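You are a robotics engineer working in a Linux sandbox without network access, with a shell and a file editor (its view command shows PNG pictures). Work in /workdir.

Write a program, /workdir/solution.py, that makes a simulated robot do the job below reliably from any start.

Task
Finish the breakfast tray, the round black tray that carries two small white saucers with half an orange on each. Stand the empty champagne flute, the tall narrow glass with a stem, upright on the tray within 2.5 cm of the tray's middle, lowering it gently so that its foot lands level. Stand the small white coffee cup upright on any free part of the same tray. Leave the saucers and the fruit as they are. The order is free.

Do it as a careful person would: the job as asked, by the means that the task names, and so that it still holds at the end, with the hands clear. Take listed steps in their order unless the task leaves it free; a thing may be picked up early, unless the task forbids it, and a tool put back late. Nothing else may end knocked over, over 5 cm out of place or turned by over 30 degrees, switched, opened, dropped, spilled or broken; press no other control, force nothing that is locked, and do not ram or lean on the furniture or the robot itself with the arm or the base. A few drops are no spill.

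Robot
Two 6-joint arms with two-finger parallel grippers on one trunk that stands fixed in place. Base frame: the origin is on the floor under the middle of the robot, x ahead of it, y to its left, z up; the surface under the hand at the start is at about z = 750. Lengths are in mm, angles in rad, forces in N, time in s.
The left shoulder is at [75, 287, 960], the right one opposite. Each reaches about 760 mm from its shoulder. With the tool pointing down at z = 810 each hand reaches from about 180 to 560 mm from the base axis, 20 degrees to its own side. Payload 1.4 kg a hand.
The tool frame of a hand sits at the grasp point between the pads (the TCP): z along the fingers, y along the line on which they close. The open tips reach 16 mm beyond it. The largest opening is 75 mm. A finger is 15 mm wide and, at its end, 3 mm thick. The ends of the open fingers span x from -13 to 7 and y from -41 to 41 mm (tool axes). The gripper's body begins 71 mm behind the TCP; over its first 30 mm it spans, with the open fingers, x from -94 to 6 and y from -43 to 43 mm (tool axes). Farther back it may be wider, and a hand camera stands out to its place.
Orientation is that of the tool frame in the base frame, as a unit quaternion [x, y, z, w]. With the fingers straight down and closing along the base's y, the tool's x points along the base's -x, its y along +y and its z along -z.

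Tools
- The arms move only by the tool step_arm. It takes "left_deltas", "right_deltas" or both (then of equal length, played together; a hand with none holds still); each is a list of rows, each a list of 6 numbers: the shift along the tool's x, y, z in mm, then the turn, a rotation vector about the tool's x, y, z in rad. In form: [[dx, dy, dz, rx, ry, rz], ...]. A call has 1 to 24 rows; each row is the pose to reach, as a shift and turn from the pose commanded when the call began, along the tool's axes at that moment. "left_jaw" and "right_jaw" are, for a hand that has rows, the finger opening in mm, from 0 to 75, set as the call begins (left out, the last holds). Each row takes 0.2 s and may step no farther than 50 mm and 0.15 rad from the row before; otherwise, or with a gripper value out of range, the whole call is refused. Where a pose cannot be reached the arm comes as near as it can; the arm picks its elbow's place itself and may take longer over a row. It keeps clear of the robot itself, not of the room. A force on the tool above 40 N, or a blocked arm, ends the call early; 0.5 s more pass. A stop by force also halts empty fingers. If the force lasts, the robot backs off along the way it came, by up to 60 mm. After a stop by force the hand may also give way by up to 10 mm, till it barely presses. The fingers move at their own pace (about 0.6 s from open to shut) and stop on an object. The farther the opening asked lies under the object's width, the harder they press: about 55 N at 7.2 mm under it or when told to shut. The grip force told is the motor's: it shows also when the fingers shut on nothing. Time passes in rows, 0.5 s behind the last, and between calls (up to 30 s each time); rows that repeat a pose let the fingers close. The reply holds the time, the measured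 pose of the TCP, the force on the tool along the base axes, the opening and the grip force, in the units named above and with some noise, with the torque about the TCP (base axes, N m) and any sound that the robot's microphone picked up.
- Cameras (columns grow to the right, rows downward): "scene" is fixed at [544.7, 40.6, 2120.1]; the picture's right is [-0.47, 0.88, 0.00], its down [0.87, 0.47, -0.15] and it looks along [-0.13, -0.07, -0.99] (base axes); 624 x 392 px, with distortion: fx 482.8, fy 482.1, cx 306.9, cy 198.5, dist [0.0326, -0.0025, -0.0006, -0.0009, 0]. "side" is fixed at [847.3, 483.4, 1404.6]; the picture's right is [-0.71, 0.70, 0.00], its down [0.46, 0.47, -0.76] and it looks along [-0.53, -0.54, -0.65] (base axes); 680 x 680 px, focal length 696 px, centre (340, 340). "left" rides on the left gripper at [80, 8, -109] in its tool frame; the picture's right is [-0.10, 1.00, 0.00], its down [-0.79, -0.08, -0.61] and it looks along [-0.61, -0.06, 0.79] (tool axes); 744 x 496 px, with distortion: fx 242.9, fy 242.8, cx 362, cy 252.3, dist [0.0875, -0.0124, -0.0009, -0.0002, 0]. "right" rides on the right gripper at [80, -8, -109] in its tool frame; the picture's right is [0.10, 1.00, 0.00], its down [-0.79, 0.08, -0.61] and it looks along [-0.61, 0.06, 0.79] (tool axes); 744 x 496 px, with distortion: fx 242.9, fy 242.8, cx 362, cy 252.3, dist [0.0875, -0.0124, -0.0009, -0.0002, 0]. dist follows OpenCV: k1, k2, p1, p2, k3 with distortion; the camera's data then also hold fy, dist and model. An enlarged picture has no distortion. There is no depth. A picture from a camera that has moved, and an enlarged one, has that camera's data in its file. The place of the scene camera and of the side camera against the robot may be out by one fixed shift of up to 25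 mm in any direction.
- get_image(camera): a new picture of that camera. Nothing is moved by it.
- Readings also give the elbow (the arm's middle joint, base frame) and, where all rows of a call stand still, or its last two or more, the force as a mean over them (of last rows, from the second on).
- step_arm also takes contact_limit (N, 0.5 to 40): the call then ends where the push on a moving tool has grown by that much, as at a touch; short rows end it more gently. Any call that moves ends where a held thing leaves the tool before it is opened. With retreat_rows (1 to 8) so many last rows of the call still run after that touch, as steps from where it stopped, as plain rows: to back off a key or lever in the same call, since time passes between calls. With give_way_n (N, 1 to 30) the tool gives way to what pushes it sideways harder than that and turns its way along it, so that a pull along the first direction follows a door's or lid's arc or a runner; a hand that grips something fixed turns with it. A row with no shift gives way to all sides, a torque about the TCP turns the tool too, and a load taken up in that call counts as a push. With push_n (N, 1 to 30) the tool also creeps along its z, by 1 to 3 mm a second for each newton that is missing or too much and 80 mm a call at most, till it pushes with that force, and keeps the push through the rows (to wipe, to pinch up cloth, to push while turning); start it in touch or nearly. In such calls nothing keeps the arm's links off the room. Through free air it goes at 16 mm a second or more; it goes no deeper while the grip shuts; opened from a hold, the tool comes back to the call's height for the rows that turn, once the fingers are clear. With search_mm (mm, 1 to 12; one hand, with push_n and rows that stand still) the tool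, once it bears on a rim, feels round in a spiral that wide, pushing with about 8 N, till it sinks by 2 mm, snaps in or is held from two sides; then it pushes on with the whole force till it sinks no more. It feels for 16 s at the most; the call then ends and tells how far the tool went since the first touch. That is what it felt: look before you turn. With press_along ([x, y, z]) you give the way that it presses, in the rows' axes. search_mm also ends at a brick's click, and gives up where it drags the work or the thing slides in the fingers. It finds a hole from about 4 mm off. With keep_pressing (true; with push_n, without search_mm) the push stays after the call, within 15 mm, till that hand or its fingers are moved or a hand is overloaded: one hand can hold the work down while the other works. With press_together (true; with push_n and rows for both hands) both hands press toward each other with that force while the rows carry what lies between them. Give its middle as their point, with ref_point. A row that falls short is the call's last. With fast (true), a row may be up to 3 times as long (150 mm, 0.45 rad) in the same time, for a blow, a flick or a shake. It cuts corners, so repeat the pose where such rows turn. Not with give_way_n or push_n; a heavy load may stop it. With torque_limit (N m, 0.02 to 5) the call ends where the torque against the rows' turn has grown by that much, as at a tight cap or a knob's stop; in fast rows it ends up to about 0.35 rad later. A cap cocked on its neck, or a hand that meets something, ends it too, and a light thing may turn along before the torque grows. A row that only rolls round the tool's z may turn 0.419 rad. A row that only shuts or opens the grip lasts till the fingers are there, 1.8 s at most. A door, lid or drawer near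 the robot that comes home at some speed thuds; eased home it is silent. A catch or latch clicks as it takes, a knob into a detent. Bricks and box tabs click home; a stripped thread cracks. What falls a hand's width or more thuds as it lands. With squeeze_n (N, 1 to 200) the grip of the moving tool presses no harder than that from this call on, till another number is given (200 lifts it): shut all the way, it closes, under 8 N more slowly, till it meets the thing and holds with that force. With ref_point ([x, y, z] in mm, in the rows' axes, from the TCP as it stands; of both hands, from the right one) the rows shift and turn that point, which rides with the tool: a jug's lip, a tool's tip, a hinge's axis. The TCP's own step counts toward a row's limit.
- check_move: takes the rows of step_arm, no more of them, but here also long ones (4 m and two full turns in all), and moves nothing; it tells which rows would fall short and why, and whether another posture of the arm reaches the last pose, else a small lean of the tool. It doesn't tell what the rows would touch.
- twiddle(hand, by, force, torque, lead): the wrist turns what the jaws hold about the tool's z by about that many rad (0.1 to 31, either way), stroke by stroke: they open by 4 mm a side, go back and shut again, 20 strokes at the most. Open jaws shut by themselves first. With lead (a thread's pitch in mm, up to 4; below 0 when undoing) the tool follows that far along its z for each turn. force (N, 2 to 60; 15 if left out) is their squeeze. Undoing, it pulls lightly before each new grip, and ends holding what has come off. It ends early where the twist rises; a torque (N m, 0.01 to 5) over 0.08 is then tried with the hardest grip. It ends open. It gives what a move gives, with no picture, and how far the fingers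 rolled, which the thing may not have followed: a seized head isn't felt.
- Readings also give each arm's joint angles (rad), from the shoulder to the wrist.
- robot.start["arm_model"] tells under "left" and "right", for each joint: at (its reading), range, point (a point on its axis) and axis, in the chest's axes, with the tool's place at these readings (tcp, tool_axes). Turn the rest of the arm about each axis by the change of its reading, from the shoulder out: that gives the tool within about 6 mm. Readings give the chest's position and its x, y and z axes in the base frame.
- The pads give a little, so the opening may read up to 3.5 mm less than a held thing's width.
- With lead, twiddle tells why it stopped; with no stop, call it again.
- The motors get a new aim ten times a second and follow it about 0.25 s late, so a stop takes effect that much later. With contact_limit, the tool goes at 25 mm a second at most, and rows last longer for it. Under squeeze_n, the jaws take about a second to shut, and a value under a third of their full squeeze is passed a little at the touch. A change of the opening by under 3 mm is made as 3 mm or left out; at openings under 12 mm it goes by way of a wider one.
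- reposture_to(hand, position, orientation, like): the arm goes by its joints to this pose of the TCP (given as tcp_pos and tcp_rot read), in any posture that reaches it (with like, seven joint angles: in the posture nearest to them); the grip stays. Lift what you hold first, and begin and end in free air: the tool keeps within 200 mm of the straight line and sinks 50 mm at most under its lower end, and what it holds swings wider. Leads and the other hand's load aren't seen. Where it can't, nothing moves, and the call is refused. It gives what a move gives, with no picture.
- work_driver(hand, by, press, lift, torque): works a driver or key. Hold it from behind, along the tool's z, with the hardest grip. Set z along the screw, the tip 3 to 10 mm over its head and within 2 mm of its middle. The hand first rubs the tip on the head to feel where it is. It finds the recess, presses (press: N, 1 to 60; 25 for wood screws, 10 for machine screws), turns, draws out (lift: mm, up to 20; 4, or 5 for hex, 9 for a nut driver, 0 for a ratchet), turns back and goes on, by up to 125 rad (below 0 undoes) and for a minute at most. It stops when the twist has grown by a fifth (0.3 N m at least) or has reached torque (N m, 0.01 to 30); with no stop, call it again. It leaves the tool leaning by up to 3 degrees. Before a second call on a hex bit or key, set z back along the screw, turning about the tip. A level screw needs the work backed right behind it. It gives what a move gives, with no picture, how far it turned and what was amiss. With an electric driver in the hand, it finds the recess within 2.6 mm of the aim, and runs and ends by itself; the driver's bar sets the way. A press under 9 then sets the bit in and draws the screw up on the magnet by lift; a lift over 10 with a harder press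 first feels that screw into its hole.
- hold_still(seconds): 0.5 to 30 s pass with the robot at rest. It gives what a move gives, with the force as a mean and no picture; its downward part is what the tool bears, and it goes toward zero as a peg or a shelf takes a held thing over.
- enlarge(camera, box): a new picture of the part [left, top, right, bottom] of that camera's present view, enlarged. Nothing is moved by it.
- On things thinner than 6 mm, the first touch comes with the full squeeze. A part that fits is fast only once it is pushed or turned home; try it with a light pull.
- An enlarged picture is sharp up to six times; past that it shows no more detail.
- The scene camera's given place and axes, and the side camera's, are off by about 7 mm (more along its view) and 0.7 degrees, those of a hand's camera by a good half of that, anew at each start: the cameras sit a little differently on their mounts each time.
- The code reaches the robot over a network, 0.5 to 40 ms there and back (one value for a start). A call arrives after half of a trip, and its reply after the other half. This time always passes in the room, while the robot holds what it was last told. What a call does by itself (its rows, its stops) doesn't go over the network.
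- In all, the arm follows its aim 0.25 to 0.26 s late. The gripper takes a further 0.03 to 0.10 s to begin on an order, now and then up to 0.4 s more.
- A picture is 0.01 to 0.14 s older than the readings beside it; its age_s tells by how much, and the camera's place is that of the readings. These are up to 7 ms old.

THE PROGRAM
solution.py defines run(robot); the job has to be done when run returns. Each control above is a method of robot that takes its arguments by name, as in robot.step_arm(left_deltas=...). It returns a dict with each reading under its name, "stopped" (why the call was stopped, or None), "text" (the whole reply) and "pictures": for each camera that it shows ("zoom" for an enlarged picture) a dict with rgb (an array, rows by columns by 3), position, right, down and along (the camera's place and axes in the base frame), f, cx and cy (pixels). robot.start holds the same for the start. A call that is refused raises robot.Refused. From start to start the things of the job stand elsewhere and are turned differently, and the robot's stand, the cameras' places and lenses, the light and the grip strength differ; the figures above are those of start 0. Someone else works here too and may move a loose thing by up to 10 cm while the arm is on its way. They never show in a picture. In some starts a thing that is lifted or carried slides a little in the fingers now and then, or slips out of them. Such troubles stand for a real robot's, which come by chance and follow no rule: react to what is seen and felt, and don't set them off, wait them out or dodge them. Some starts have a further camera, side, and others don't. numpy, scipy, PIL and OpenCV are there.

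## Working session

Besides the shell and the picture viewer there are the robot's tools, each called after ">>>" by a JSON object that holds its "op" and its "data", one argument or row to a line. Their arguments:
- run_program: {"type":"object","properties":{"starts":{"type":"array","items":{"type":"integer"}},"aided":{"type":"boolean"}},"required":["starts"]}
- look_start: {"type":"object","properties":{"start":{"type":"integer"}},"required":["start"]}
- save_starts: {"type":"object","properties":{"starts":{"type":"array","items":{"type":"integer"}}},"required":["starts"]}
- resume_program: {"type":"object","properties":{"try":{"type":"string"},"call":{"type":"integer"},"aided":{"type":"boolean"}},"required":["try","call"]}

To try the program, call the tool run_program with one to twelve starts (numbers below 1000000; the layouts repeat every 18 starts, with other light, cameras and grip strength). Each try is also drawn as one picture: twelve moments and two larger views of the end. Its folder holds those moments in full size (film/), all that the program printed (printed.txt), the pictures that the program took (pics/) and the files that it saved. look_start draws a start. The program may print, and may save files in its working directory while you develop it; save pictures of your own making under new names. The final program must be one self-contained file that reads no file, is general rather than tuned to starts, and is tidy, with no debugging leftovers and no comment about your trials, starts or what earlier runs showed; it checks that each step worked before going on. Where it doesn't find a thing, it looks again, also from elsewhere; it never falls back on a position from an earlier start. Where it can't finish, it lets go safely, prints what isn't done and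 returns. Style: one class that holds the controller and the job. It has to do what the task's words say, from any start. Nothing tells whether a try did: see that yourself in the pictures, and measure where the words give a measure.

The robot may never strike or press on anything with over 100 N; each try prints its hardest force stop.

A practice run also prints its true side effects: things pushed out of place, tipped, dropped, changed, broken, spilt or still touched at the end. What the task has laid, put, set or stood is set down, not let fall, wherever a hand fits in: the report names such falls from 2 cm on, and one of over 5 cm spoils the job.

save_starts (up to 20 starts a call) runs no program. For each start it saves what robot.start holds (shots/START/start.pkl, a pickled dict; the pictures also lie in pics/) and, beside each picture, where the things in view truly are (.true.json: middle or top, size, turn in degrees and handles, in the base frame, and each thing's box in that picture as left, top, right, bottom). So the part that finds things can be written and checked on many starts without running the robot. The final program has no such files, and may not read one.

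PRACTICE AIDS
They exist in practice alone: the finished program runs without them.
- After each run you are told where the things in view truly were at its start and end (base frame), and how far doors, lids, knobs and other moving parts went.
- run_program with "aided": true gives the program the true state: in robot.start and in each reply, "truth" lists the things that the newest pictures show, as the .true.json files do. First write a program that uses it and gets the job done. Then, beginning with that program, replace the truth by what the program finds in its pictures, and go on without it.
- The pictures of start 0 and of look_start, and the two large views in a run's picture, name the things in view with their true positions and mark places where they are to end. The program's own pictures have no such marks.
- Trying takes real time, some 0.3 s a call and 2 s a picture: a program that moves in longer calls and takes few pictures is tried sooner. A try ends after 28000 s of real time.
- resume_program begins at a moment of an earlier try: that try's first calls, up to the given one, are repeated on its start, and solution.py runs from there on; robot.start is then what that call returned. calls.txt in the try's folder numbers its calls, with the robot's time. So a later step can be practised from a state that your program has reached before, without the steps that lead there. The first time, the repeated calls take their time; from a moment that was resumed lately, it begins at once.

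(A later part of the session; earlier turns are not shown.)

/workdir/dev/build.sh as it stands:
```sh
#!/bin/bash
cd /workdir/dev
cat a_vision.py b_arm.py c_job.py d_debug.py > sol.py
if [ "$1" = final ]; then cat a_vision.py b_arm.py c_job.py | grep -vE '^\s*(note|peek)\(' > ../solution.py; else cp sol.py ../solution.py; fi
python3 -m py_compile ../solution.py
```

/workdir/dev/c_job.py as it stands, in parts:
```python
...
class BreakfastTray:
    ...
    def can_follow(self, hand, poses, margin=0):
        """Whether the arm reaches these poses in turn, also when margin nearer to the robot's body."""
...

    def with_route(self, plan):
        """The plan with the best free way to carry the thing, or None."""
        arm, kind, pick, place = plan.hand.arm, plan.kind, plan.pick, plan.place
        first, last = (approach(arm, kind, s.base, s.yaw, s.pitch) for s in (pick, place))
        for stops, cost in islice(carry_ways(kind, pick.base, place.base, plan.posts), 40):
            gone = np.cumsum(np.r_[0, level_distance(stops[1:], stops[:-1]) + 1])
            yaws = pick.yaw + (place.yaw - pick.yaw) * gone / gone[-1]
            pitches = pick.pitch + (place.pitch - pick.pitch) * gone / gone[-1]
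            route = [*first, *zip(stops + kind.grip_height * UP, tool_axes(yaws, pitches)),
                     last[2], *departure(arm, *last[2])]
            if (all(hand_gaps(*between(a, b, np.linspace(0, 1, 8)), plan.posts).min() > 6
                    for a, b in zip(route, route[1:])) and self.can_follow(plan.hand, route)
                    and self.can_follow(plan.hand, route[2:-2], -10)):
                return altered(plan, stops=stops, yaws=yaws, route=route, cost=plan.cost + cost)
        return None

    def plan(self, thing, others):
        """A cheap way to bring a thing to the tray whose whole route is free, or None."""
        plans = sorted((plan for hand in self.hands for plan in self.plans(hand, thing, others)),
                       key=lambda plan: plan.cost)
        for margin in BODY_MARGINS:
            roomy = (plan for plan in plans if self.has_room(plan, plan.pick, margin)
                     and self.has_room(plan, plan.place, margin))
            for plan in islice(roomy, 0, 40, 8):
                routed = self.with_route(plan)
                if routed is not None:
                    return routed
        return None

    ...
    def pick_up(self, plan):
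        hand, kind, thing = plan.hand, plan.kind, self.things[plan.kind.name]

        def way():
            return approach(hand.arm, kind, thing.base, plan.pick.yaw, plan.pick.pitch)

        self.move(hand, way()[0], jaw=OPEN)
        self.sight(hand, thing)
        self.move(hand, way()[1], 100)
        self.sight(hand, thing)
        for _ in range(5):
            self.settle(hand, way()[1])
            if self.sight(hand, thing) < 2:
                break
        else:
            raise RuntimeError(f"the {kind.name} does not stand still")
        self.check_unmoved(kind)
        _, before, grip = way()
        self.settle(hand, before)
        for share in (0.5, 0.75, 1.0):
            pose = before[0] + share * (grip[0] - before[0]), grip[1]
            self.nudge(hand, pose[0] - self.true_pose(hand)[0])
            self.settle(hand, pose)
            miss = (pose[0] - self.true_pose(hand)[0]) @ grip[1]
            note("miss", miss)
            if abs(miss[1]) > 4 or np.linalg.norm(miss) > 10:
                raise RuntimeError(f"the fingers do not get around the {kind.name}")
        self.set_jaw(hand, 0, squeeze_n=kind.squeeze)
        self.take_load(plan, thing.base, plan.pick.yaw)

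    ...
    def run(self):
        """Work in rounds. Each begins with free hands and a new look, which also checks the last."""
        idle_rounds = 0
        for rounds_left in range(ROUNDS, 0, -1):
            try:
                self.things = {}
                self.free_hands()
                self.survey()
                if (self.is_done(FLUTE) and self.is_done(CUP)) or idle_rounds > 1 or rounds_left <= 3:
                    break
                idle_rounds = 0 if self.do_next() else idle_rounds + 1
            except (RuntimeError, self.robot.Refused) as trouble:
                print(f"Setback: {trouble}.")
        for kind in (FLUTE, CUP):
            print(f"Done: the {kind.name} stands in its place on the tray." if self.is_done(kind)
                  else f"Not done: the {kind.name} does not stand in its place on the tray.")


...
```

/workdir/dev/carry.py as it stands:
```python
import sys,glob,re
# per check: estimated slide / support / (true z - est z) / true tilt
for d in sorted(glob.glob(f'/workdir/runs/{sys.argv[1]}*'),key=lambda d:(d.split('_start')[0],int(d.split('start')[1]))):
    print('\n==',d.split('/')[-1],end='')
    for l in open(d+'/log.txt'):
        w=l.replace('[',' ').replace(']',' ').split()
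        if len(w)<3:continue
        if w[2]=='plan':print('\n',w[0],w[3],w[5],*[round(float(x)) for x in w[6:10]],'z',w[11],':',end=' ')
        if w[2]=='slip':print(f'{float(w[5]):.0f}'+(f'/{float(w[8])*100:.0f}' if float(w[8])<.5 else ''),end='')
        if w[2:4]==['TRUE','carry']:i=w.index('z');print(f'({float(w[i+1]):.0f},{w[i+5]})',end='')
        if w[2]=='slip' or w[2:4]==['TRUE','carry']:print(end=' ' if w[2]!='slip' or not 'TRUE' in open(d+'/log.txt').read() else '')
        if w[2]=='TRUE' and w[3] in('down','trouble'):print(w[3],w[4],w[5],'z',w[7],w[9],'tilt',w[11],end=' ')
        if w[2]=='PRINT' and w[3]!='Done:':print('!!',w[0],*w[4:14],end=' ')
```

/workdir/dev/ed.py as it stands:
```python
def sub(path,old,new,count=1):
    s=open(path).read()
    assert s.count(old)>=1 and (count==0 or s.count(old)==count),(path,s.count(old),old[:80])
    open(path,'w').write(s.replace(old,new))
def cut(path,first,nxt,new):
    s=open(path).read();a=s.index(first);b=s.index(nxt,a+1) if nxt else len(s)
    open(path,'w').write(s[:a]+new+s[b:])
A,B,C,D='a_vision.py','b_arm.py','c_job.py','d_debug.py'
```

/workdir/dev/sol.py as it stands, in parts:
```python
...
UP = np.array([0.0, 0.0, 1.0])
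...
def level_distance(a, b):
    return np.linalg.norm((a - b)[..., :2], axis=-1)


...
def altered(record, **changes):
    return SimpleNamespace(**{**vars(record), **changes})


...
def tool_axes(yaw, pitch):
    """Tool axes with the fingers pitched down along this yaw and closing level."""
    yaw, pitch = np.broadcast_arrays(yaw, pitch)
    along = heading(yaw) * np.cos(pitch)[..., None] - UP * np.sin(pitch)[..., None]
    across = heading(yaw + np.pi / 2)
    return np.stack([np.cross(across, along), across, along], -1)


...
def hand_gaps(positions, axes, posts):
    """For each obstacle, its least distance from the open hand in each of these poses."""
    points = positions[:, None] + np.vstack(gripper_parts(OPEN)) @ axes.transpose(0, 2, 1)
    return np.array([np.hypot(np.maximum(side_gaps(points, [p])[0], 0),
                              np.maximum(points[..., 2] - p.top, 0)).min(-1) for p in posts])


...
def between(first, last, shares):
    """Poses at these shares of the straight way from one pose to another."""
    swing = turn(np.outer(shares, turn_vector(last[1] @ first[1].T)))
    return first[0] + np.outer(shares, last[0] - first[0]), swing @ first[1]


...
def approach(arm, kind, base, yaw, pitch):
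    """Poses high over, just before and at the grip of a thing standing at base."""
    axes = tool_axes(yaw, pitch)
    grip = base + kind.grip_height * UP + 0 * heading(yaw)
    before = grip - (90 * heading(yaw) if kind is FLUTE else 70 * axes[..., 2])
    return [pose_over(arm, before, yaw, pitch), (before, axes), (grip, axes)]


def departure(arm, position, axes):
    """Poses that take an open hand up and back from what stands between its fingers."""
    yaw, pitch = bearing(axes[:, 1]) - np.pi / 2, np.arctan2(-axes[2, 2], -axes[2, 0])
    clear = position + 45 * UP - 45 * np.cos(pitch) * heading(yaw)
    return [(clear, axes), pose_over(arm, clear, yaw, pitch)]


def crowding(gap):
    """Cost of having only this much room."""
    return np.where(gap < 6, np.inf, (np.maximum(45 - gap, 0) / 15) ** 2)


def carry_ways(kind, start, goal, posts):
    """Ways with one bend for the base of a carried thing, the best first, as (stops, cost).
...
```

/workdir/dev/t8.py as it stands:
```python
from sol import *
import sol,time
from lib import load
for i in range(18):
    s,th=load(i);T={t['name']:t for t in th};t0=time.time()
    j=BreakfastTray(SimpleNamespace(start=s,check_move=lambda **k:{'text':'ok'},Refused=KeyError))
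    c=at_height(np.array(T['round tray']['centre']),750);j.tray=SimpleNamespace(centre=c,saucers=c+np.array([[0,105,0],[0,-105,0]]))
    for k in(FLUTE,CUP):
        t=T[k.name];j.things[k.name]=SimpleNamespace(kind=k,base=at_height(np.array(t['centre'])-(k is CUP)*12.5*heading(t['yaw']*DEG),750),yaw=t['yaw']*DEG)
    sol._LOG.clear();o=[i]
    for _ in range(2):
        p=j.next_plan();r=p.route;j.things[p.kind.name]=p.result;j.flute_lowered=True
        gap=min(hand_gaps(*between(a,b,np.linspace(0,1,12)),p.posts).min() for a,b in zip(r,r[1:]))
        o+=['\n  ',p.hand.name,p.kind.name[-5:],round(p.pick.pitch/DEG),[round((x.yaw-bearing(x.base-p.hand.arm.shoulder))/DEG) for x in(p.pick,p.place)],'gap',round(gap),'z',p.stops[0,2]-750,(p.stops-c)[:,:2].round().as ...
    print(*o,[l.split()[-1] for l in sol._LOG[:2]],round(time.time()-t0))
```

```bash
cd /workdir/dev; cat > /tmp/e.py <<'EOF'
from ed import *
cut(C,'    def with_route(self, plan):','    def plan(self','''    def routes(self, plan):
        """The plan with each of the good ways to carry the thing that keep the hand off the others."""
        arm, kind, pick, place = plan.hand.arm, plan.kind, plan.pick, plan.place
        first, last = (approach(arm, kind, s.base, s.yaw, s.pitch) for s in (pick, place))
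        for stops, cost in islice(carry_ways(kind, pick.base, place.base, plan.posts), 40):
            gone = np.cumsum(np.r_[0, level_distance(stops[1:], stops[:-1]) + 1])
            yaws = pick.yaw + (place.yaw - pick.yaw) * gone / gone[-1]
            pitches = pick.pitch + (place.pitch - pick.pitch) * gone / gone[-1]
            route = [*first, *zip(stops + kind.grip_height * UP, tool_axes(yaws, pitches)),
                     last[2], *departure(arm, *last[2])]
            gap = min(hand_gaps(*between(a, b, np.linspace(0, 1, 8)), plan.posts).min()
                      for a, b in zip(route, route[1:]))
            cost += plan.cost + crowding(gap)
            if np.isfinite(cost):
                yield altered(plan, stops=stops, yaws=yaws, route=route, cost=cost)

''')
sub(C,'''                routed = self.with_route(plan)
                if routed is not None:
                    return routed
''','''                for routed in sorted(self.routes(plan), key=lambda routed: routed.cost):
                    if (self.can_follow(plan.hand, routed.route)
                            and self.can_follow(plan.hand, routed.route[2:-2], -10)):
                        return routed
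''')
EOF
python3 - < /tmp/e.py; ./build.sh; python3 t8.py > /tmp/full.txt; cut -c1-46 /tmp/full.txt | paste - - - > /tmp/after2.txt; diff /tmp/after.txt /tmp/after2.txt | grep '^[<>]' | sort -k2,2n -s; awk 'NR%3==0{print $(NF-2),$(NF-1),$NF}' /tmp/full.txt | paste -s
```

```text
< 0 	   right flute 25 [10, 0] gap 41 z 39.5 [[-59,	   right e cup 48 [0, -20] gap 30 z 39.5 [[-18
> 0 	   right flute 25 [10, 0] gap 41 z 39.5 [[-59,	   right e cup 48 [0, -20] gap 31 z 39.5 [[-18
< 1 	   right flute 25 [10, 0] gap 46 z 39.5 [[-36,	   right e cup 48 [40, -20] gap 20 z 39.5 [[-1
> 1 	   right flute 25 [10, 0] gap 46 z 39.5 [[-36,	   right e cup 48 [40, -20] gap 30 z 39.5 [[-1
< 3 	   right flute 25 [0, 0] gap 42 z 39.5 [[-31, 	   left e cup 48 [40, 0] gap 11 z 39.5 [[-234,
> 3 	   right flute 25 [0, 0] gap 42 z 39.5 [[-31, 	   left e cup 48 [40, 0] gap 30 z 39.5 [[-234,
< 8 	   right flute 25 [10, 0] gap 41 z 39.5 [[37, 	   right e cup 55 [-30, -30] gap 40 z 39.5 [[-
> 8 	   right e cup 55 [-30, -30] gap 40 z 39.5 [[-	   right flute 25 [0, 10] gap 46 z 39.5 [[37, 
['20.61', '23.97'] 11	['22.85', '30.21'] 11	['20.79', '21.65'] 11	['25.24', '27.53'] 11	['20.42', '23.30'] 11	['21.30', '20.82'] 9	['20.42', '23.28'] 12	['22.32', '23.41'] 12	['21.62', '21.58'] 9	['26.12', '32.12'] 11	['20.83', '20.60'] 9	['20.34', '19.70'] 8	['22.54', '22.49'] 8	['21.24', '20.76'] 9	['21.20', '26.21'] 10	['23.29', '22.47'] 9	['21.29', '22.57'] 11	['22.64', '22.31'] 9
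```

>>> {"op": "run_program", "data": {
  "starts": [112,113,114,115,116,117,120,127,129,134,138,147]
}}

```text
start 112: the program ran to its end; ended at 195 s after 501 calls; force stops 0; side effects: none; picture: runs/022_start112/film.png
truly, at the start (base frame, mm): champagne flute middle [389.0, -207.0, 852.0], turned -18.0 degrees; round tray middle [480.0, 100.0, 762.0], turned 180.0 degrees; coffee cup middle [235.0, -26.0, 779.0], turned -75.0 degrees; orange half middle [480.0, -5.0, 774.0], turned 180.0 degrees; saucer middle [480.0, -5.0, 756.0], turned 180.0 degrees; orange half middle [480.0, 205.0, 774.0], turned 180.0 degrees; saucer middle [480.0, 205.0, 756.0], turned 180.0 degrees
truly, at the end (base frame, mm): champagne flute middle [486.0, 99.0, 856.0], turned -12.0 degrees; round tray middle [480.0, 100.0, 762.0], turned 180.0 degrees; coffee cup middle [374.0, 103.0, 783.0], turned -152.0 degrees; orange half middle [480.0, 205.0, 774.0], turned 180.0 degrees; saucer middle [480.0, 205.0, 756.0], turned 180.0 degrees
Setback: the coffee cup is not where it was seen.
Done: the champagne flute stands in its place on the tray.
Done: the coffee cup stands in its place on the tray.

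start 113: the program ran to its end; ended at 212 s after 220 calls; force stops 0; side effects: none; picture: runs/022_start113/film.png
truly, at the start (base frame, mm): champagne flute middle [579.0, -162.0, 852.0], turned -158.0 degrees; round tray middle [530.0, 100.0, 762.0], turned 180.0 degrees; coffee cup middle [416.0, -214.0, 779.0], turned -151.0 degrees; orange half middle [530.0, 205.0, 774.0], turned 180.0 degrees; saucer middle [530.0, 205.0, 756.0], turned 180.0 degrees; orange half middle [530.0, -5.0, 774.0], turned 180.0 degrees; saucer middle [530.0, -5.0, 756.0], turned 180.0 degrees
truly, at the end (base frame, mm): champagne flute middle [536.0, 105.0, 856.0], turned -133.0 degrees; round tray middle [530.0, 100.0, 762.0], turned 180.0 degrees; coffee cup middle [424.0, 88.0, 783.0], turned 174.0 degrees; orange half middle [530.0, 205.0, 774.0], turned 180.0 degrees
Setback: the coffee cup is not where it was seen.
Setback: stopped in row 3 (right hand): the held thing left the tool; the commanded pose is now the measured one.
Done: the champagne flute stands in its place on the tray.
Done: the coffee cup stands in its place on the tray.

start 114: the program ran to its end; ended at 180 s after 228 calls; force stops 0; side effects: none; picture: runs/022_start114/film.png
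truly, at the start (base frame, mm): champagne flute middle [454.0, -235.0, 852.0], turned -36.0 degrees; round tray middle [530.0, 50.0, 762.0], turned 180.0 degrees; coffee cup middle [293.0, -225.0, 779.0], turned -161.0 degrees; orange half middle [530.0, -55.0, 774.0], turned 180.0 degrees; orange half middle [530.0, 155.0, 774.0], turned 180.0 degrees; saucer middle [530.0, -55.0, 756.0], turned 180.0 degrees; saucer middle [530.0, 155.0, 756.0], turned 180.0 degrees
truly, at the end (base frame, mm): champagne flute middle [541.0, 51.0, 856.0], turned -8.0 degrees; round tray middle [530.0, 50.0, 762.0], turned 180.0 degrees; coffee cup middle [425.0, 46.0, 783.0], turned -133.0 degrees
Setback: the coffee cup is not where it was seen.
Done: the champagne flute stands in its place on the tray.
Done: the coffee cup stands in its place on the tray.

start 115: the program ran to its end; ended at 181 s after 184 calls; force stops 0; side effects: none; picture: runs/022_start115/film.png
truly, at the start (base frame, mm): champagne flute middle [525.0, -214.0, 852.0], turned -83.0 degrees; round tray middle [530.0, 100.0, 762.0], turned 180.0 degrees; coffee cup middle [355.0, -173.0, 779.0], turned 155.0 degrees; orange half middle [530.0, -5.0, 774.0], turned 180.0 degrees; saucer middle [530.0, -5.0, 756.0], turned 180.0 degrees; orange half middle [530.0, 205.0, 774.0], turned 180.0 degrees; saucer middle [530.0, 205.0, 756.0], turned 180.0 degrees
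truly, at the end (base frame, mm): champagne flute middle [538.0, 97.0, 856.0], turned -56.0 degrees; round tray middle [530.0, 100.0, 762.0], turned 180.0 degrees; coffee cup middle [422.0, 83.0, 783.0], turned -175.0 degrees
Setback: the coffee cup is not where it was seen.
Done: the champagne flute stands in its place on the tray.
Done: the coffee cup stands in its place on the tray.

start 116: the program ran to its end; ended at 155 s after 176 calls; force stops 0; side effects: none; picture: runs/022_start116/film.png
truly, at the start (base frame, mm): champagne flute middle [617.0, -267.0, 852.0], turned 177.0 degrees; round tray middle [580.0, 50.0, 762.0], turned 180.0 degrees; coffee cup middle [455.0, -256.0, 779.0], turned 139.0 degrees; orange half middle [580.0, 155.0, 774.0], turned 180.0 degrees; orange half middle [580.0, -55.0, 774.0], turned 180.0 degrees; saucer middle [580.0, 155.0, 756.0], turned 180.0 degrees; saucer middle [580.0, -55.0, 756.0], turned 180.0 degrees
truly, at the end (base frame, mm): champagne flute middle [588.0, 51.0, 856.0], turned -143.0 degrees; round tray middle [580.0, 50.0, 762.0], turned 180.0 degrees; coffee cup middle [473.0, 37.0, 783.0], turned 172.0 degrees
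Done: the champagne flute stands in its place on the tray.
Done: the coffee cup stands in its place on the tray.

start 117: the program ran to its end; ended at 149 s after 159 calls; force stops 0; side effects: none; picture: runs/022_start117/film.png
truly, at the start (base frame, mm): champagne flute middle [398.0, -185.0, 852.0], turned -16.0 degrees; round tray middle [530.0, 100.0, 762.0], turned -180.0 degrees; coffee cup middle [349.0, -100.0, 779.0], turned 180.0 degrees; orange half middle [530.0, -5.0, 774.0], turned 180.0 degrees; saucer middle [530.0, -5.0, 756.0], turned 180.0 degrees; orange half middle [530.0, 205.0, 774.0], turned 180.0 degrees; saucer middle [530.0, 205.0, 756.0], turned 180.0 degrees
truly, at the end (base frame, mm): champagne flute middle [533.0, 102.0, 856.0], turned -14.0 degrees; round tray middle [530.0, 100.0, 762.0], turned 180.0 degrees; coffee cup middle [421.0, 86.0, 783.0], turned -175.0 degrees; orange half middle [530.0, 205.0, 774.0], turned 180.0 degrees
Done: the champagne flute stands in its place on the tray.
Done: the coffee cup stands in its place on the tray.

start 120: the program ran to its end; ended at 222 s after 269 calls; force stops 0; side effects: none; picture: runs/022_start120/film.png
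truly, at the start (base frame, mm): champagne flute middle [600.0, -123.0, 852.0], turned 178.0 degrees; round tray middle [580.0, 150.0, 762.0], turned 180.0 degrees; coffee cup middle [450.0, -140.0, 779.0], turned -164.0 degrees; orange half middle [580.0, 255.0, 774.0], turned 180.0 degrees; orange half middle [580.0, 45.0, 774.0], turned 180.0 degrees; saucer middle [580.0, 255.0, 756.0], turned 180.0 degrees; saucer middle [580.0, 45.0, 756.0], turned 180.0 degrees
truly, at the end (base frame, mm): champagne flute middle [584.0, 150.0, 856.0], turned -174.0 degrees; round tray middle [580.0, 150.0, 762.0], turned 180.0 degrees; coffee cup middle [476.0, 151.0, 783.0], turned -137.0 degrees
Setback: the coffee cup has slid in the fingers.
Setback: the coffee cup is not where it was seen.
Done: the champagne flute stands in its place on the tray.
Done: the coffee cup stands in its place on the tray.

start 127: the program ran to its end; ended at 159 s after 157 calls; force stops 0; side effects: none; picture: runs/022_start127/film.png
truly, at the start (base frame, mm): champagne flute middle [444.0, -128.0, 852.0], turned -136.0 degrees; round tray middle [480.0, 150.0, 762.0], turned 180.0 degrees; coffee cup middle [336.0, -140.0, 779.0], turned -95.0 degrees; orange half middle [480.0, 255.0, 774.0], turned 180.0 degrees; orange half middle [480.0, 45.0, 774.0], turned 180.0 degrees; saucer middle [480.0, 255.0, 756.0], turned 180.0 degrees; saucer middle [480.0, 45.0, 756.0], turned 180.0 degrees
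truly, at the end (base frame, mm): champagne flute middle [485.0, 149.0, 856.0], turned -124.0 degrees; round tray middle [480.0, 150.0, 762.0], turned 180.0 degrees; coffee cup middle [374.0, 147.0, 783.0], turned -135.0 degrees; orange half middle [480.0, 255.0, 774.0], turned 180.0 degrees; saucer middle [480.0, 255.0, 756.0], turned 180.0 degrees
Done: the champagne flute stands in its place on the tray.
Done: the coffee cup stands in its place on the tray.

start 129: the program ran to its end; ended at 162 s after 305 calls; force stops 0; side effects: none; picture: runs/022_start129/film.png
truly, at the start (base frame, mm): champagne flute middle [449.0, -163.0, 852.0], turned -155.0 degrees; round tray middle [480.0, 100.0, 762.0], turned -180.0 degrees; coffee cup middle [255.0, -172.0, 779.0], turned -41.0 degrees; orange half middle [480.0, -5.0, 774.0], turned 180.0 degrees; saucer middle [480.0, -5.0, 756.0], turned 180.0 degrees; orange half middle [480.0, 205.0, 774.0], turned 180.0 degrees; saucer middle [480.0, 205.0, 756.0], turned 180.0 degrees
truly, at the end (base frame, mm): champagne flute middle [486.0, 102.0, 856.0], turned -131.0 degrees; round tray middle [480.0, 100.0, 762.0], turned -180.0 degrees; coffee cup middle [390.0, 110.0, 783.0], turned 46.0 degrees; orange half middle [480.0, 205.0, 774.0], turned -180.0 degrees; saucer middle [480.0, 205.0, 756.0], turned -180.0 degrees
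Done: the champagne flute stands in its place on the tray.
Done: the coffee cup stands in its place on the tray.

start 134: the program ran to its end; ended at 156 s after 171 calls; force stops 0; side effects: none; picture: runs/022_start134/film.png
truly, at the start (base frame, mm): champagne flute middle [617.0, -267.0, 852.0], turned 177.0 degrees; round tray middle [580.0, 50.0, 762.0], turned 180.0 degrees; coffee cup middle [455.0, -256.0, 779.0], turned 139.0 degrees; orange half middle [580.0, -55.0, 774.0], turned 180.0 degrees; saucer middle [580.0, -55.0, 756.0], turned 180.0 degrees; orange half middle [580.0, 155.0, 774.0], turned 180.0 degrees; saucer middle [580.0, 155.0, 756.0], turned 180.0 degrees
truly, at the end (base frame, mm): champagne flute middle [587.0, 52.0, 856.0], turned -142.0 degrees; round tray middle [580.0, 50.0, 762.0], turned 180.0 degrees; coffee cup middle [473.0, 37.0, 783.0], turned 173.0 degrees
Done: the champagne flute stands in its place on the tray.
Done: the coffee cup stands in its place on the tray.

start 138: the program ran to its end; ended at 155 s after 213 calls; force stops 0; side effects: none; picture: runs/022_start138/film.png
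truly, at the start (base frame, mm): champagne flute middle [600.0, -123.0, 852.0], turned 178.0 degrees; round tray middle [580.0, 150.0, 762.0], turned 180.0 degrees; coffee cup middle [450.0, -140.0, 779.0], turned -164.0 degrees; orange half middle [580.0, 45.0, 774.0], turned 180.0 degrees; saucer middle [580.0, 45.0, 756.0], turned 180.0 degrees; orange half middle [580.0, 255.0, 774.0], turned 180.0 degrees; saucer middle [580.0, 255.0, 756.0], turned 180.0 degrees
truly, at the end (base frame, mm): champagne flute middle [586.0, 150.0, 856.0], turned -172.0 degrees; round tray middle [580.0, 150.0, 762.0], turned 180.0 degrees; coffee cup middle [474.0, 147.0, 783.0], turned -128.0 degrees
Done: the champagne flute stands in its place on the tray.
Done: the coffee cup stands in its place on the tray.

start 147: the program ran to its end; ended at 217 s after 380 calls; force stops 0; side effects: none; picture: runs/022_start147/film.png
truly, at the start (base frame, mm): champagne flute middle [449.0, -163.0, 852.0], turned -155.0 degrees; round tray middle [480.0, 100.0, 762.0], turned 180.0 degrees; coffee cup middle [255.0, -172.0, 779.0], turned -41.0 degrees; orange half middle [480.0, 205.0, 774.0], turned 180.0 degrees; orange half middle [480.0, -5.0, 774.0], turned 180.0 degrees; saucer middle [480.0, 205.0, 756.0], turned 180.0 degrees; saucer middle [480.0, -5.0, 756.0], turned 180.0 degrees
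truly, at the end (base frame, mm): champagne flute middle [487.0, 100.0, 856.0], turned -134.0 degrees; round tray middle [480.0, 100.0, 762.0], turned 180.0 degrees; coffee cup middle [396.0, 87.0, 783.0], turned -42.0 degrees; orange half middle [480.0, 205.0, 774.0], turned 180.0 degrees; saucer middle [480.0, 205.0, 756.0], turned 180.0 degrees
Setback: the coffee cup is not where it was seen.
Setback: stopped in row 5 (right hand): the held thing left the tool; the commanded pose is now the measured one.
Done: the champagne flute stands in its place on the tray.
Done: the coffee cup stands in its place on the tray.
```

```bash
cd /workdir/runs; for s in 147 113; do echo == $s; grep -vE "learn|mount|miss|sight|cupfits|foot|order" 022_start$s/log.txt | cut -c1-200; done
```

```text
== 147
  6   9.0 tray [487.8 87.9 750. ] 9.78 [[ -1. -105.2 0. ] [ 1. 104.9 0. ]]
  7   9.0 find champagne flute [ 454. -176. 750.] 0.90 294 0.19
  8   9.0 find coffee cup [ 252.5 -176. 750. ] 0.98 324 0.59
110  27.3 plan right champagne flute 25.00 17.48 42.21 13 z 39.50 25.00 [[-34, -264], [-75, -231], [-115, -198], [-156, -165], [-197, -132], [-187, -125], [-94, -63], [0, 0]]
126  51.6 unmoved tray [ 0.3 -0.1 0. ]
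134  62.3 slip [ 0.6 4. -1.2] [0.8 0.8] 0.76
136  63.6 slip [ 1.2 0.7 -2.4] [0.5 1.1] 0.74
138  65.0 slip [ 3.4 1.1 -1.1] [-0.3 1.8] 0.63
140  66.4 slip [ 3.7 -0.1 -0.6] [-0.4 1.8] 0.64
142  67.8 slip [ 1.3 -3.2 -0.2] [-0. 0.7] 0.64
144  68.5 slip [-0.2 0.8 -0.2] [-0.9 0.5] 0.68
146  70.7 slip [-2.4 0.5 -0.8] [0.8 0.3] 0.61
148  72.7 slip [-2.9 1.1 -3.1] [0.7 0.7] 0.66
151  74.2 slip [-4.7 0.6 -5.3] [0.1 0.2] 0.68
153  74.9 slip [-3.6 1.4 -4.2] [0.1 0.6] 0.74
162  85.2 lower [11.7 8.2 7. 4.6 2.6 -0.1 -1.9 -1.7 -1.8] 1.67 [-0.3, 0.1, 2.5]
169 100.7 tray [487.8 88. 750. ] -0.31 [[ -1. -105.2 0. ] [ 1.1 105.1 0. ]]
170 100.7 find champagne flute [495. 87. 754.] 0.55 45 0.23
171 100.7 find coffee cup [ 252.5 -176. 750. ] 0.97 318 0.56
273 100.7 plan right coffee cup 83.00 -27.19 129.98 13 z 39.50 83.00 [[-235, -264], [-226, -207], [-218, -149], [-209, -92], [-206, -90], [-110, -7], [-102, 0]]
279 114.2 PRINT Setback: the coffee cup is not where it was seen.
284 120.9 tray [487.8 87.9 750. ] 0.04 [[ -1. -105.2 0. ] [ 1.1 105.2 0. ]]
285 120.9 find champagne flute [495. 87. 754.] 0.55 51 0.23
286 120.9 find coffee cup [ 329. -175. 750.] 0.99 318 0.82
293 120.9 plan right coffee cup 55.00 -55.06 29.98 13 z 39.50 55.00 [[-159, -263], [-147, -222], [-135, -182], [-96, -49], [-90, -31], [-102, 0]]
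304 135.7 unmoved tray [ 0.2 -0.2 0. ]
319 151.2 TEXT step_arm stopped in row 5 (right hand): the held thing left the tool; the commanded pose is now the measured one ['stopped in row 5 (right hand): the held thing left the tool; the comma
319 151.2 PRINT Setback: stopped in row 5 (right hand): the held thing left the tool; the commanded pose is now the measured one.
325 160.9 tray [487.8 88. 750. ] -0.02 [[ -1. -105.3 0. ] [ 1.1 105.1 0. ]]
326 160.9 find champagne flute [495. 87. 754.] 0.55 51 0.23
327 160.9 find coffee cup [ 327.5 -167.5 750. ] 0.97 303 0.94
333 160.9 plan left coffee cup 55.00 -40.22 -23.04 13 z 39.50 55.00 [[-160, -255], [-177, -200], [-194, -144], [-211, -88], [-208, -86], [-110, -7], [-102, 0]]
343 176.6 unmoved tray [ 0.2 -0.2 0. ]
350 185.6 slip [ 0.6 -1.5 1. ] [0.1 0.2] 0.58
352 187.0 slip [ 0.9 -1.6 1. ] [ 0.7 -0.1] 0.52
354 188.4 slip [ 2.1 -1.7 0.5] [0.3 0.1] 0.53
356 189.8 slip [ 1.5 -1.6 0.5] [1. 0.1] 0.51
358 190.6 slip [ 1.9 -1.7 0.9] [0.8 0.2] 0.51
360 193.0 slip [ 0.1 -1.4 0.8] [-0.3 0.4] 0.49
362 193.8 slip [-0.3 -1.3 0.9] [-0.4 0.4] 0.56
365 195.6 slip [-0.1 -1.4 1. ] [-0.4 0.5] 0.55
372 204.5 lower [10.2 7.4 4.4 2.7 1.2 0.9 0.7] 6.19 [-2.1, 2.4, 6.1]
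378 215.4 tray [487.8 87.9 750. ] -0.00 [[ -1. -105.2 0. ] [ 1.1 105.2 0. ]]
379 215.4 find champagne flute [495. 87. 754.] 0.55 51 0.23
380 215.4 find coffee cup [396. 82.5 754. ] 0.98 315 1.00
380 215.4 PRINT Done: the champagne flute stands in its place on the tray.
380 215.4 PRINT Done: the coffee cup stands in its place on the tray.
380 215.4 cpu 34.51
== 113
  6   9.0 tray [541.9 104.5 750. ] -17.36 [[ 0.2 -104.8 0. ] [ -0. 104.9 0. ]]
  7   9.0 find champagne flute [ 591.5 -157.5 750. ] 0.95 96 0.16
  8   9.0 find coffee cup [ 438. -205. 750.] 0.96 210 1.00
 40  27.5 plan right coffee cup 55.00 14.09 36.79 13 z 39.50 55.00 [[-104, -310], [-129, -256], [-153, -202], [-178, -148], [-203, -95], [-110, -7], [-102, 0]]
 46  43.6 PRINT Setback: the coffee cup is not where it was seen.
 51  50.2 tray [542. 104.6 750. ] -0.37 [[ 0.2 -104.7 0. ] [ -0.1 105. 0. ]]
 52  50.2 find champagne flute [ 591.5 -157.5 750. ] 0.95 93 0.16
 53  50.2 find coffee cup [ 382.5 -131. 750. ] 0.96 207 1.00
 79  50.2 plan right champagne flute 25.00 15.00 40.01 13 z 39.50 25.00 [[50, -262], [59, -218], [77, -137], [95, -55], [105, -11], [52, -6], [0, 0]]
 94  74.2 unmoved tray [ 0.1 -1.1 0. ]
100  83.7 slip [ 1.3 4.1 -2.5] [-0.2 -0.1] 0.69
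102  84.8 slip [ 3.1 1.4 -3.3] [-0.1 0.4] 0.71
104  86.6 slip [ 2.4 2.2 -2.1] [0.1 0.3] 0.68
106  88.4 slip [ 3.3 2.4 -2.6] [0.3 0.6] 0.69
108  89.6 slip [ 2.8 3.3 -2.8] [-0. 0.5] 0.73
110  90.9 slip [ 2.6 1.5 -3.6] [0.6 0.5] 0.77
112  92.3 slip [ 4.6 1.4 -1.9] [0.9 1. ] 0.66
114  93.3 slip [ 1.3 0.1 -4.8] [ 0.2 -0.1] 0.68
118  95.4 slip [ 2.8 0.6 -2.3] [0.5 0.3] 0.75
128 107.2 lower [14.9 12.6 9.9 8.1 4.6 3.1 -0. 0.1 -0.1 -0.1] 2.50 [-0.2, 0.7, 2.2]
135 122.4 tray [541.9 104.5 750. ] 0.21 [[ 0.3 -104.7 0. ] [ -0.1 105.2 0. ]]
136 122.4 find champagne flute [548. 108.5 754. ] 0.52 129 0.59
137 122.4 find coffee cup [ 382.5 -131. 750. ] 0.96 207 1.00
143 122.4 plan right coffee cup 55.00 17.64 26.79 13 z 39.50 55.00 [[-159, -236], [-149, -206], [-139, -176], [-96, -53], [-91, -38], [-102, 0]]
153 136.2 unmoved tray [ 0.2 -1. 0. ]
162 146.6 slip [-0.3 -0.3 0.3] [-0.7 -0.1] 0.79
163 148.6 TEXT step_arm stopped in row 3 (right hand): the held thing left the tool; the commanded pose is now the measured one ['stopped in row 3 (right hand): the held thing left the tool; the comma
163 148.6 PRINT Setback: stopped in row 3 (right hand): the held thing left the tool; the commanded pose is now the measured one.
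169 158.4 tray [541.9 104.6 750. ] -0.19 [[ 0.3 -104.8 0. ] [ -0.1 105.2 0. ]]
170 158.4 find champagne flute [547.5 109.5 754. ] 0.57 129 0.60
171 158.4 find coffee cup [ 409. -103.5 750. ] 0.96 195 1.00
177 158.4 plan right coffee cup 55.00 29.37 5.40 13 z 39.50 55.00 [[-133, -208], [-127, -185], [-97, -53], [-100, -18]]
187 171.9 unmoved tray [ 0.2 -0.9 0. ]
195 181.3 slip [-0.8 0.2 -0.1] [-0.2 0.6] 0.71
197 182.3 slip [-0.4 0.1 -0.1] [-0.3 0.5] 0.72
199 185.2 slip [-2.5 0.1 0.5] [-0.2 -1.4] 0.61
201 186.4 slip [-2.6 -0.1 0.4] [-0. -1.4] 0.62
203 187.4 slip [-2.7 0.3 0.3] [-0.1 -1.4] 0.62
212 198.4 lower [13.1 9.6 7.7 4.9 2.4 1. 0.5 0.1 0. ] 10.19 [-0.9, -1.1, 3.2]
218 210.3 tray [542. 104.6 750. ] -0.10 [[ 0.3 -104.7 0. ] [ -0.1 105.3 0. ]]
219 210.3 find champagne flute [547.5 109.5 754. ] 0.56 129 0.52
220 210.3 find coffee cup [447.5 90.5 754. ] 0.77 174 0.69
220 210.3 PRINT Done: the champagne flute stands in its place on the tray.
220 210.3 PRINT Done: the coffee cup stands in its place on the tray.
220 210.3 cpu 36.88
```

View /workdir/runs/022_start147/film.png

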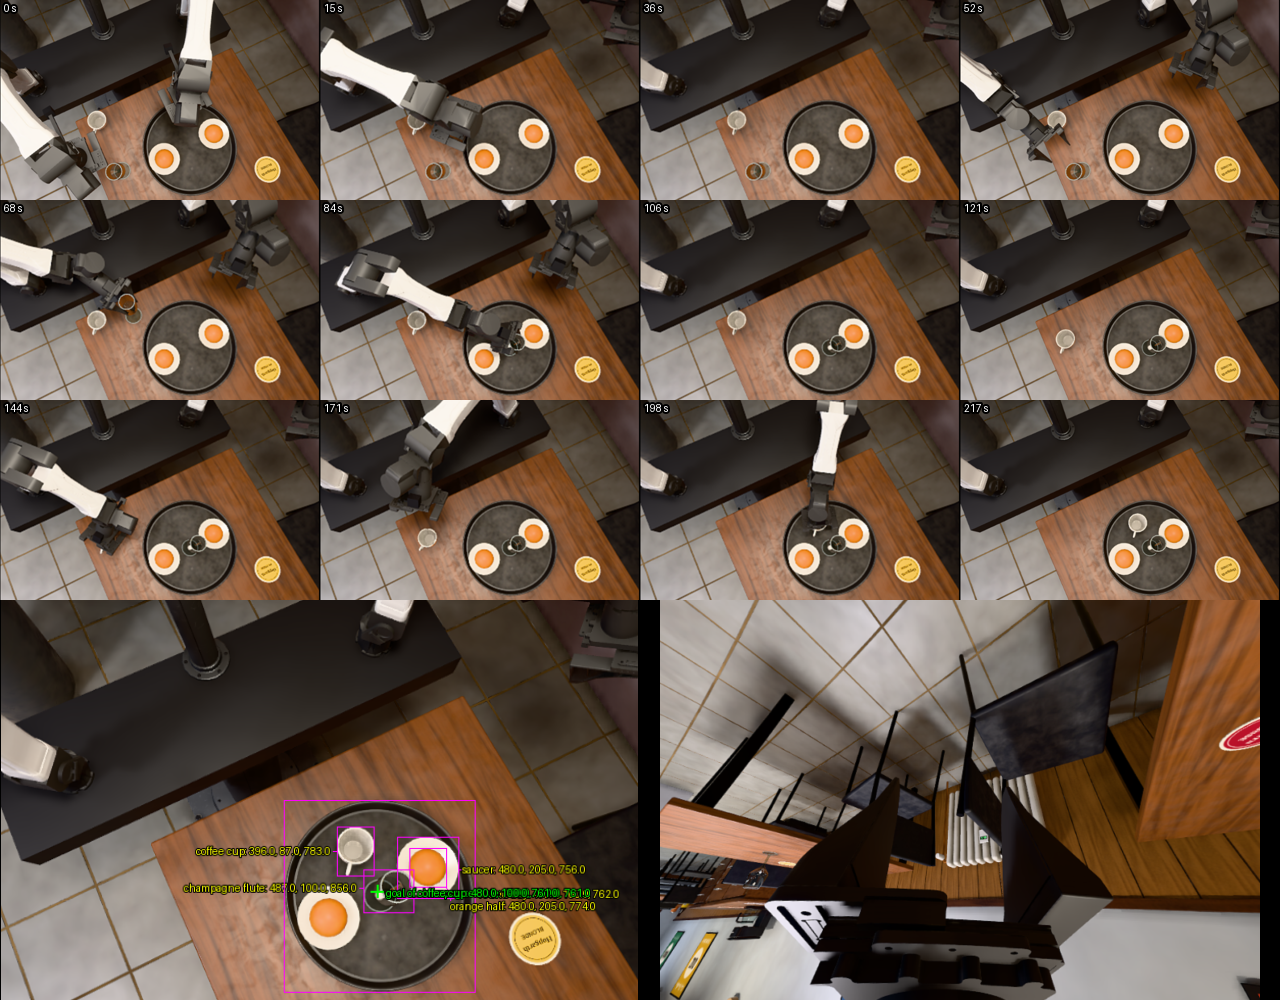

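```bash
cd /workdir/dev; grep plan ../runs/022_start117/log.txt; cat > /tmp/e.py <<'EOF'
from ed import *
sub(C,'''f"the {kind.name} does not stand still"''','''f"the looks at the {kind.name} do not agree"''')
sub(C,'''except (RuntimeError, self.robot.Refused) as trouble:''','''except (RuntimeError, ValueError, self.robot.Refused) as trouble:''')
EOF
python3 - < /tmp/e.py; ./build.sh; python3 carry.py 014 | cut -c1-170 | head -30
```

```text
 53  25.4 plan right champagne flute 25.00 38.49 40.99 13 z 50.00 25.00 [[-131, -286], [-86, -263], [-68, -210], [-34, -105], [0, 0]]
116  96.1 plan right coffee cup 55.00 14.25 16.84 13 z 39.50 55.00 [[-170, -201], [-153, -166], [-97, -53], [-95, -49], [-100, -18]]

== 014_start39
 117 right cup 76 -43 41 13 z 39.50 : !! 121 the coffee cup is not where it was seen. 
 180 right flute 25 30 44 13 z 39.50 : -1(36,1) -0(42,1) -1(38,1) -1(40,1) -1(36,1) -2(38,1) -3(40,1) -5(38,1) -6(32,1) -6(22,1) down 6. 1. z 4.50 3.56 tilt 1 
 254 left cup 55 -52 11 13 z 39.50 : 0(36,1) 1(41,1) 1(40,2) 1(41,2) 1(39,0) 1(40,0) 1(40,1) 1(30,1) down -84. 22. z 4.00 3.99 tilt 0 
== 014_start40
 226 right cup 55 101 33 3 z 39.50 : 2(37,1) 1(38,1) 2(39,1) 2(39,1) 2(38,1) 1(27,0) down -109. -1. z 4.00 4.89 tilt 1 
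 278 right flute 25 36 45 13 z 39.50 : -1(38,1) 0(40,1) 1(38,1) -3(40,1) -1(40,1) -2(40,0) -4(38,0) -2(40,1) -4(30,1) -2(22,0) down 4. 5. z 4.50 4.57 tilt 1 
== 014_start42
 74 right flute 25 9 37 13 z 39.50 : -2(38,1) -1(44,1) -0(40,1) -1(38,1) -2(40,1) -2(38,0) -3(40,0) -1(40,1) -4(30,1) -3(22,1) down 5. 1. z 4.50 3.76 tilt 1 
 157 right cup 62 47 2 13 z 39.50 : 1(38,1) 1(40,3) 3(39,1) -0(37,1) 0(39,2) 0(40,2) 0(39,2) 1(29,2) down -105. -11. z 5.00 5.62 tilt 2 
== 014_start43
 38 right cup 55 -23 35 13 z 39.50 : 1(38,1) 1(39,2) 1(38,2) 1(36,1) 1(38,1) 1(40,1) 1(24,1) down -109. -1. z 4.00 4.98 tilt 2 
 88 right flute 25 7 38 13 z 39.50 : -3(36,1) -1(42,0) -2(40,0) -2(42,0) -2(40,0) -3(42,0) -4(40,0) -4(40,0) -5(32,1) -5(24,1) down 5. 1. z 4.50 3.14 tilt 1 
== 014_start44
 37 right cup 55 -22 9 13 z 39.50 : 0(36,0) 0(40,1) 0(40,1) 0(39,1) 0(36,2) 1(38,2) 0(36,2) 0(40,2) 0(28,1) down -109. -13. z 5.00 4.54 tilt 1 
 93 right flute 25 6 45 13 z 39.50 : -47(0,0) !! 115 the champagne flute has slid in the fingers. trouble 44. -319. z 1.50 -2.38 tilt 2 
 148 right flute 25 6 45 13 z 39.50 : -2(34,1) -3(42,1) -2(42,0) -3(40,0) -6(38,1) -5(40,0) -10(34,1) -10(40,0) -10(40,0) -11(38,0) -12(30,0) -10(28,1) down 5. 2. z 4.50 
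== 014_start46
 36 right cup 55 35 38 13 z 39.50 : 1(37,1) 1(38,1) 1(39,1) 1(36,0) 0(36,1) 1(38,1) 1(38,1) 0(30,1) down -90. 18. z 5.00 4.93 tilt 2 
 87 right flute 25 17 41 13 z 39.50 : -4(34,1) -4(48,1) -3(42,0) -3(40,1) -4(36,0) -4(40,0) -5(38,1) -6(38,1) -7(32,1) -3(26,1) down 2. 2. z 4.50 4.99 tilt 1 
== 014_start49
 38 right cup 55 -12 38 13 z 39.50 : !! 42 the coffee cup is not where it was seen. 
 73 right cup 55 -16 38 13 z 39.50 : 2(36,1) 2(39,1) 2(37,1) 2(36,2) 2(37,2) 2(28,2) down -105. 0. z 5.00 5.81 tilt 3 
 120 right flute 25 14 41 13 z 39.50 : -4(36,1) -2(46,1) -3(42,0) -2(40,0) -3(40,1) -5(40,1) -6(40,1) -3(40,0) -7(32,1) -5(26,1) down 5. 2. z 4.50 2.22 tilt 1 
== 014_start50
 40 right flute 25 -20 34 13 z 39.50 : -1(36,1) -48(0,0) !! 66 the champagne flute has slid in the fingers. trouble -82. -249. z 0.50 0.94 tilt 2 
 106 right flute 25 -6 34 13 z 39.50 : -39(0,2) !! 128 the champagne flute has slid in the fingers. trouble -83. -250. z 1.50 -0.06 tilt 2 
 174 right flute 25 -6 34 13 z 39.50 : 0(36,1) 0(42,2) -6(30,1) -7(30,1) -6(42,2) -5(36,2) -8(40,1) -13(36,1) -11(42,0) -14(30,1) -13(24,1) down 9. 1. z 4.50 3.26 tilt 1 
 241 right cup 55 -31 9 13 z 39.50 : -16(16,10) !! 258 the coffee cup has slid in the fingers. trouble -194. -292. z 1.00 2.05 tilt 1 
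```

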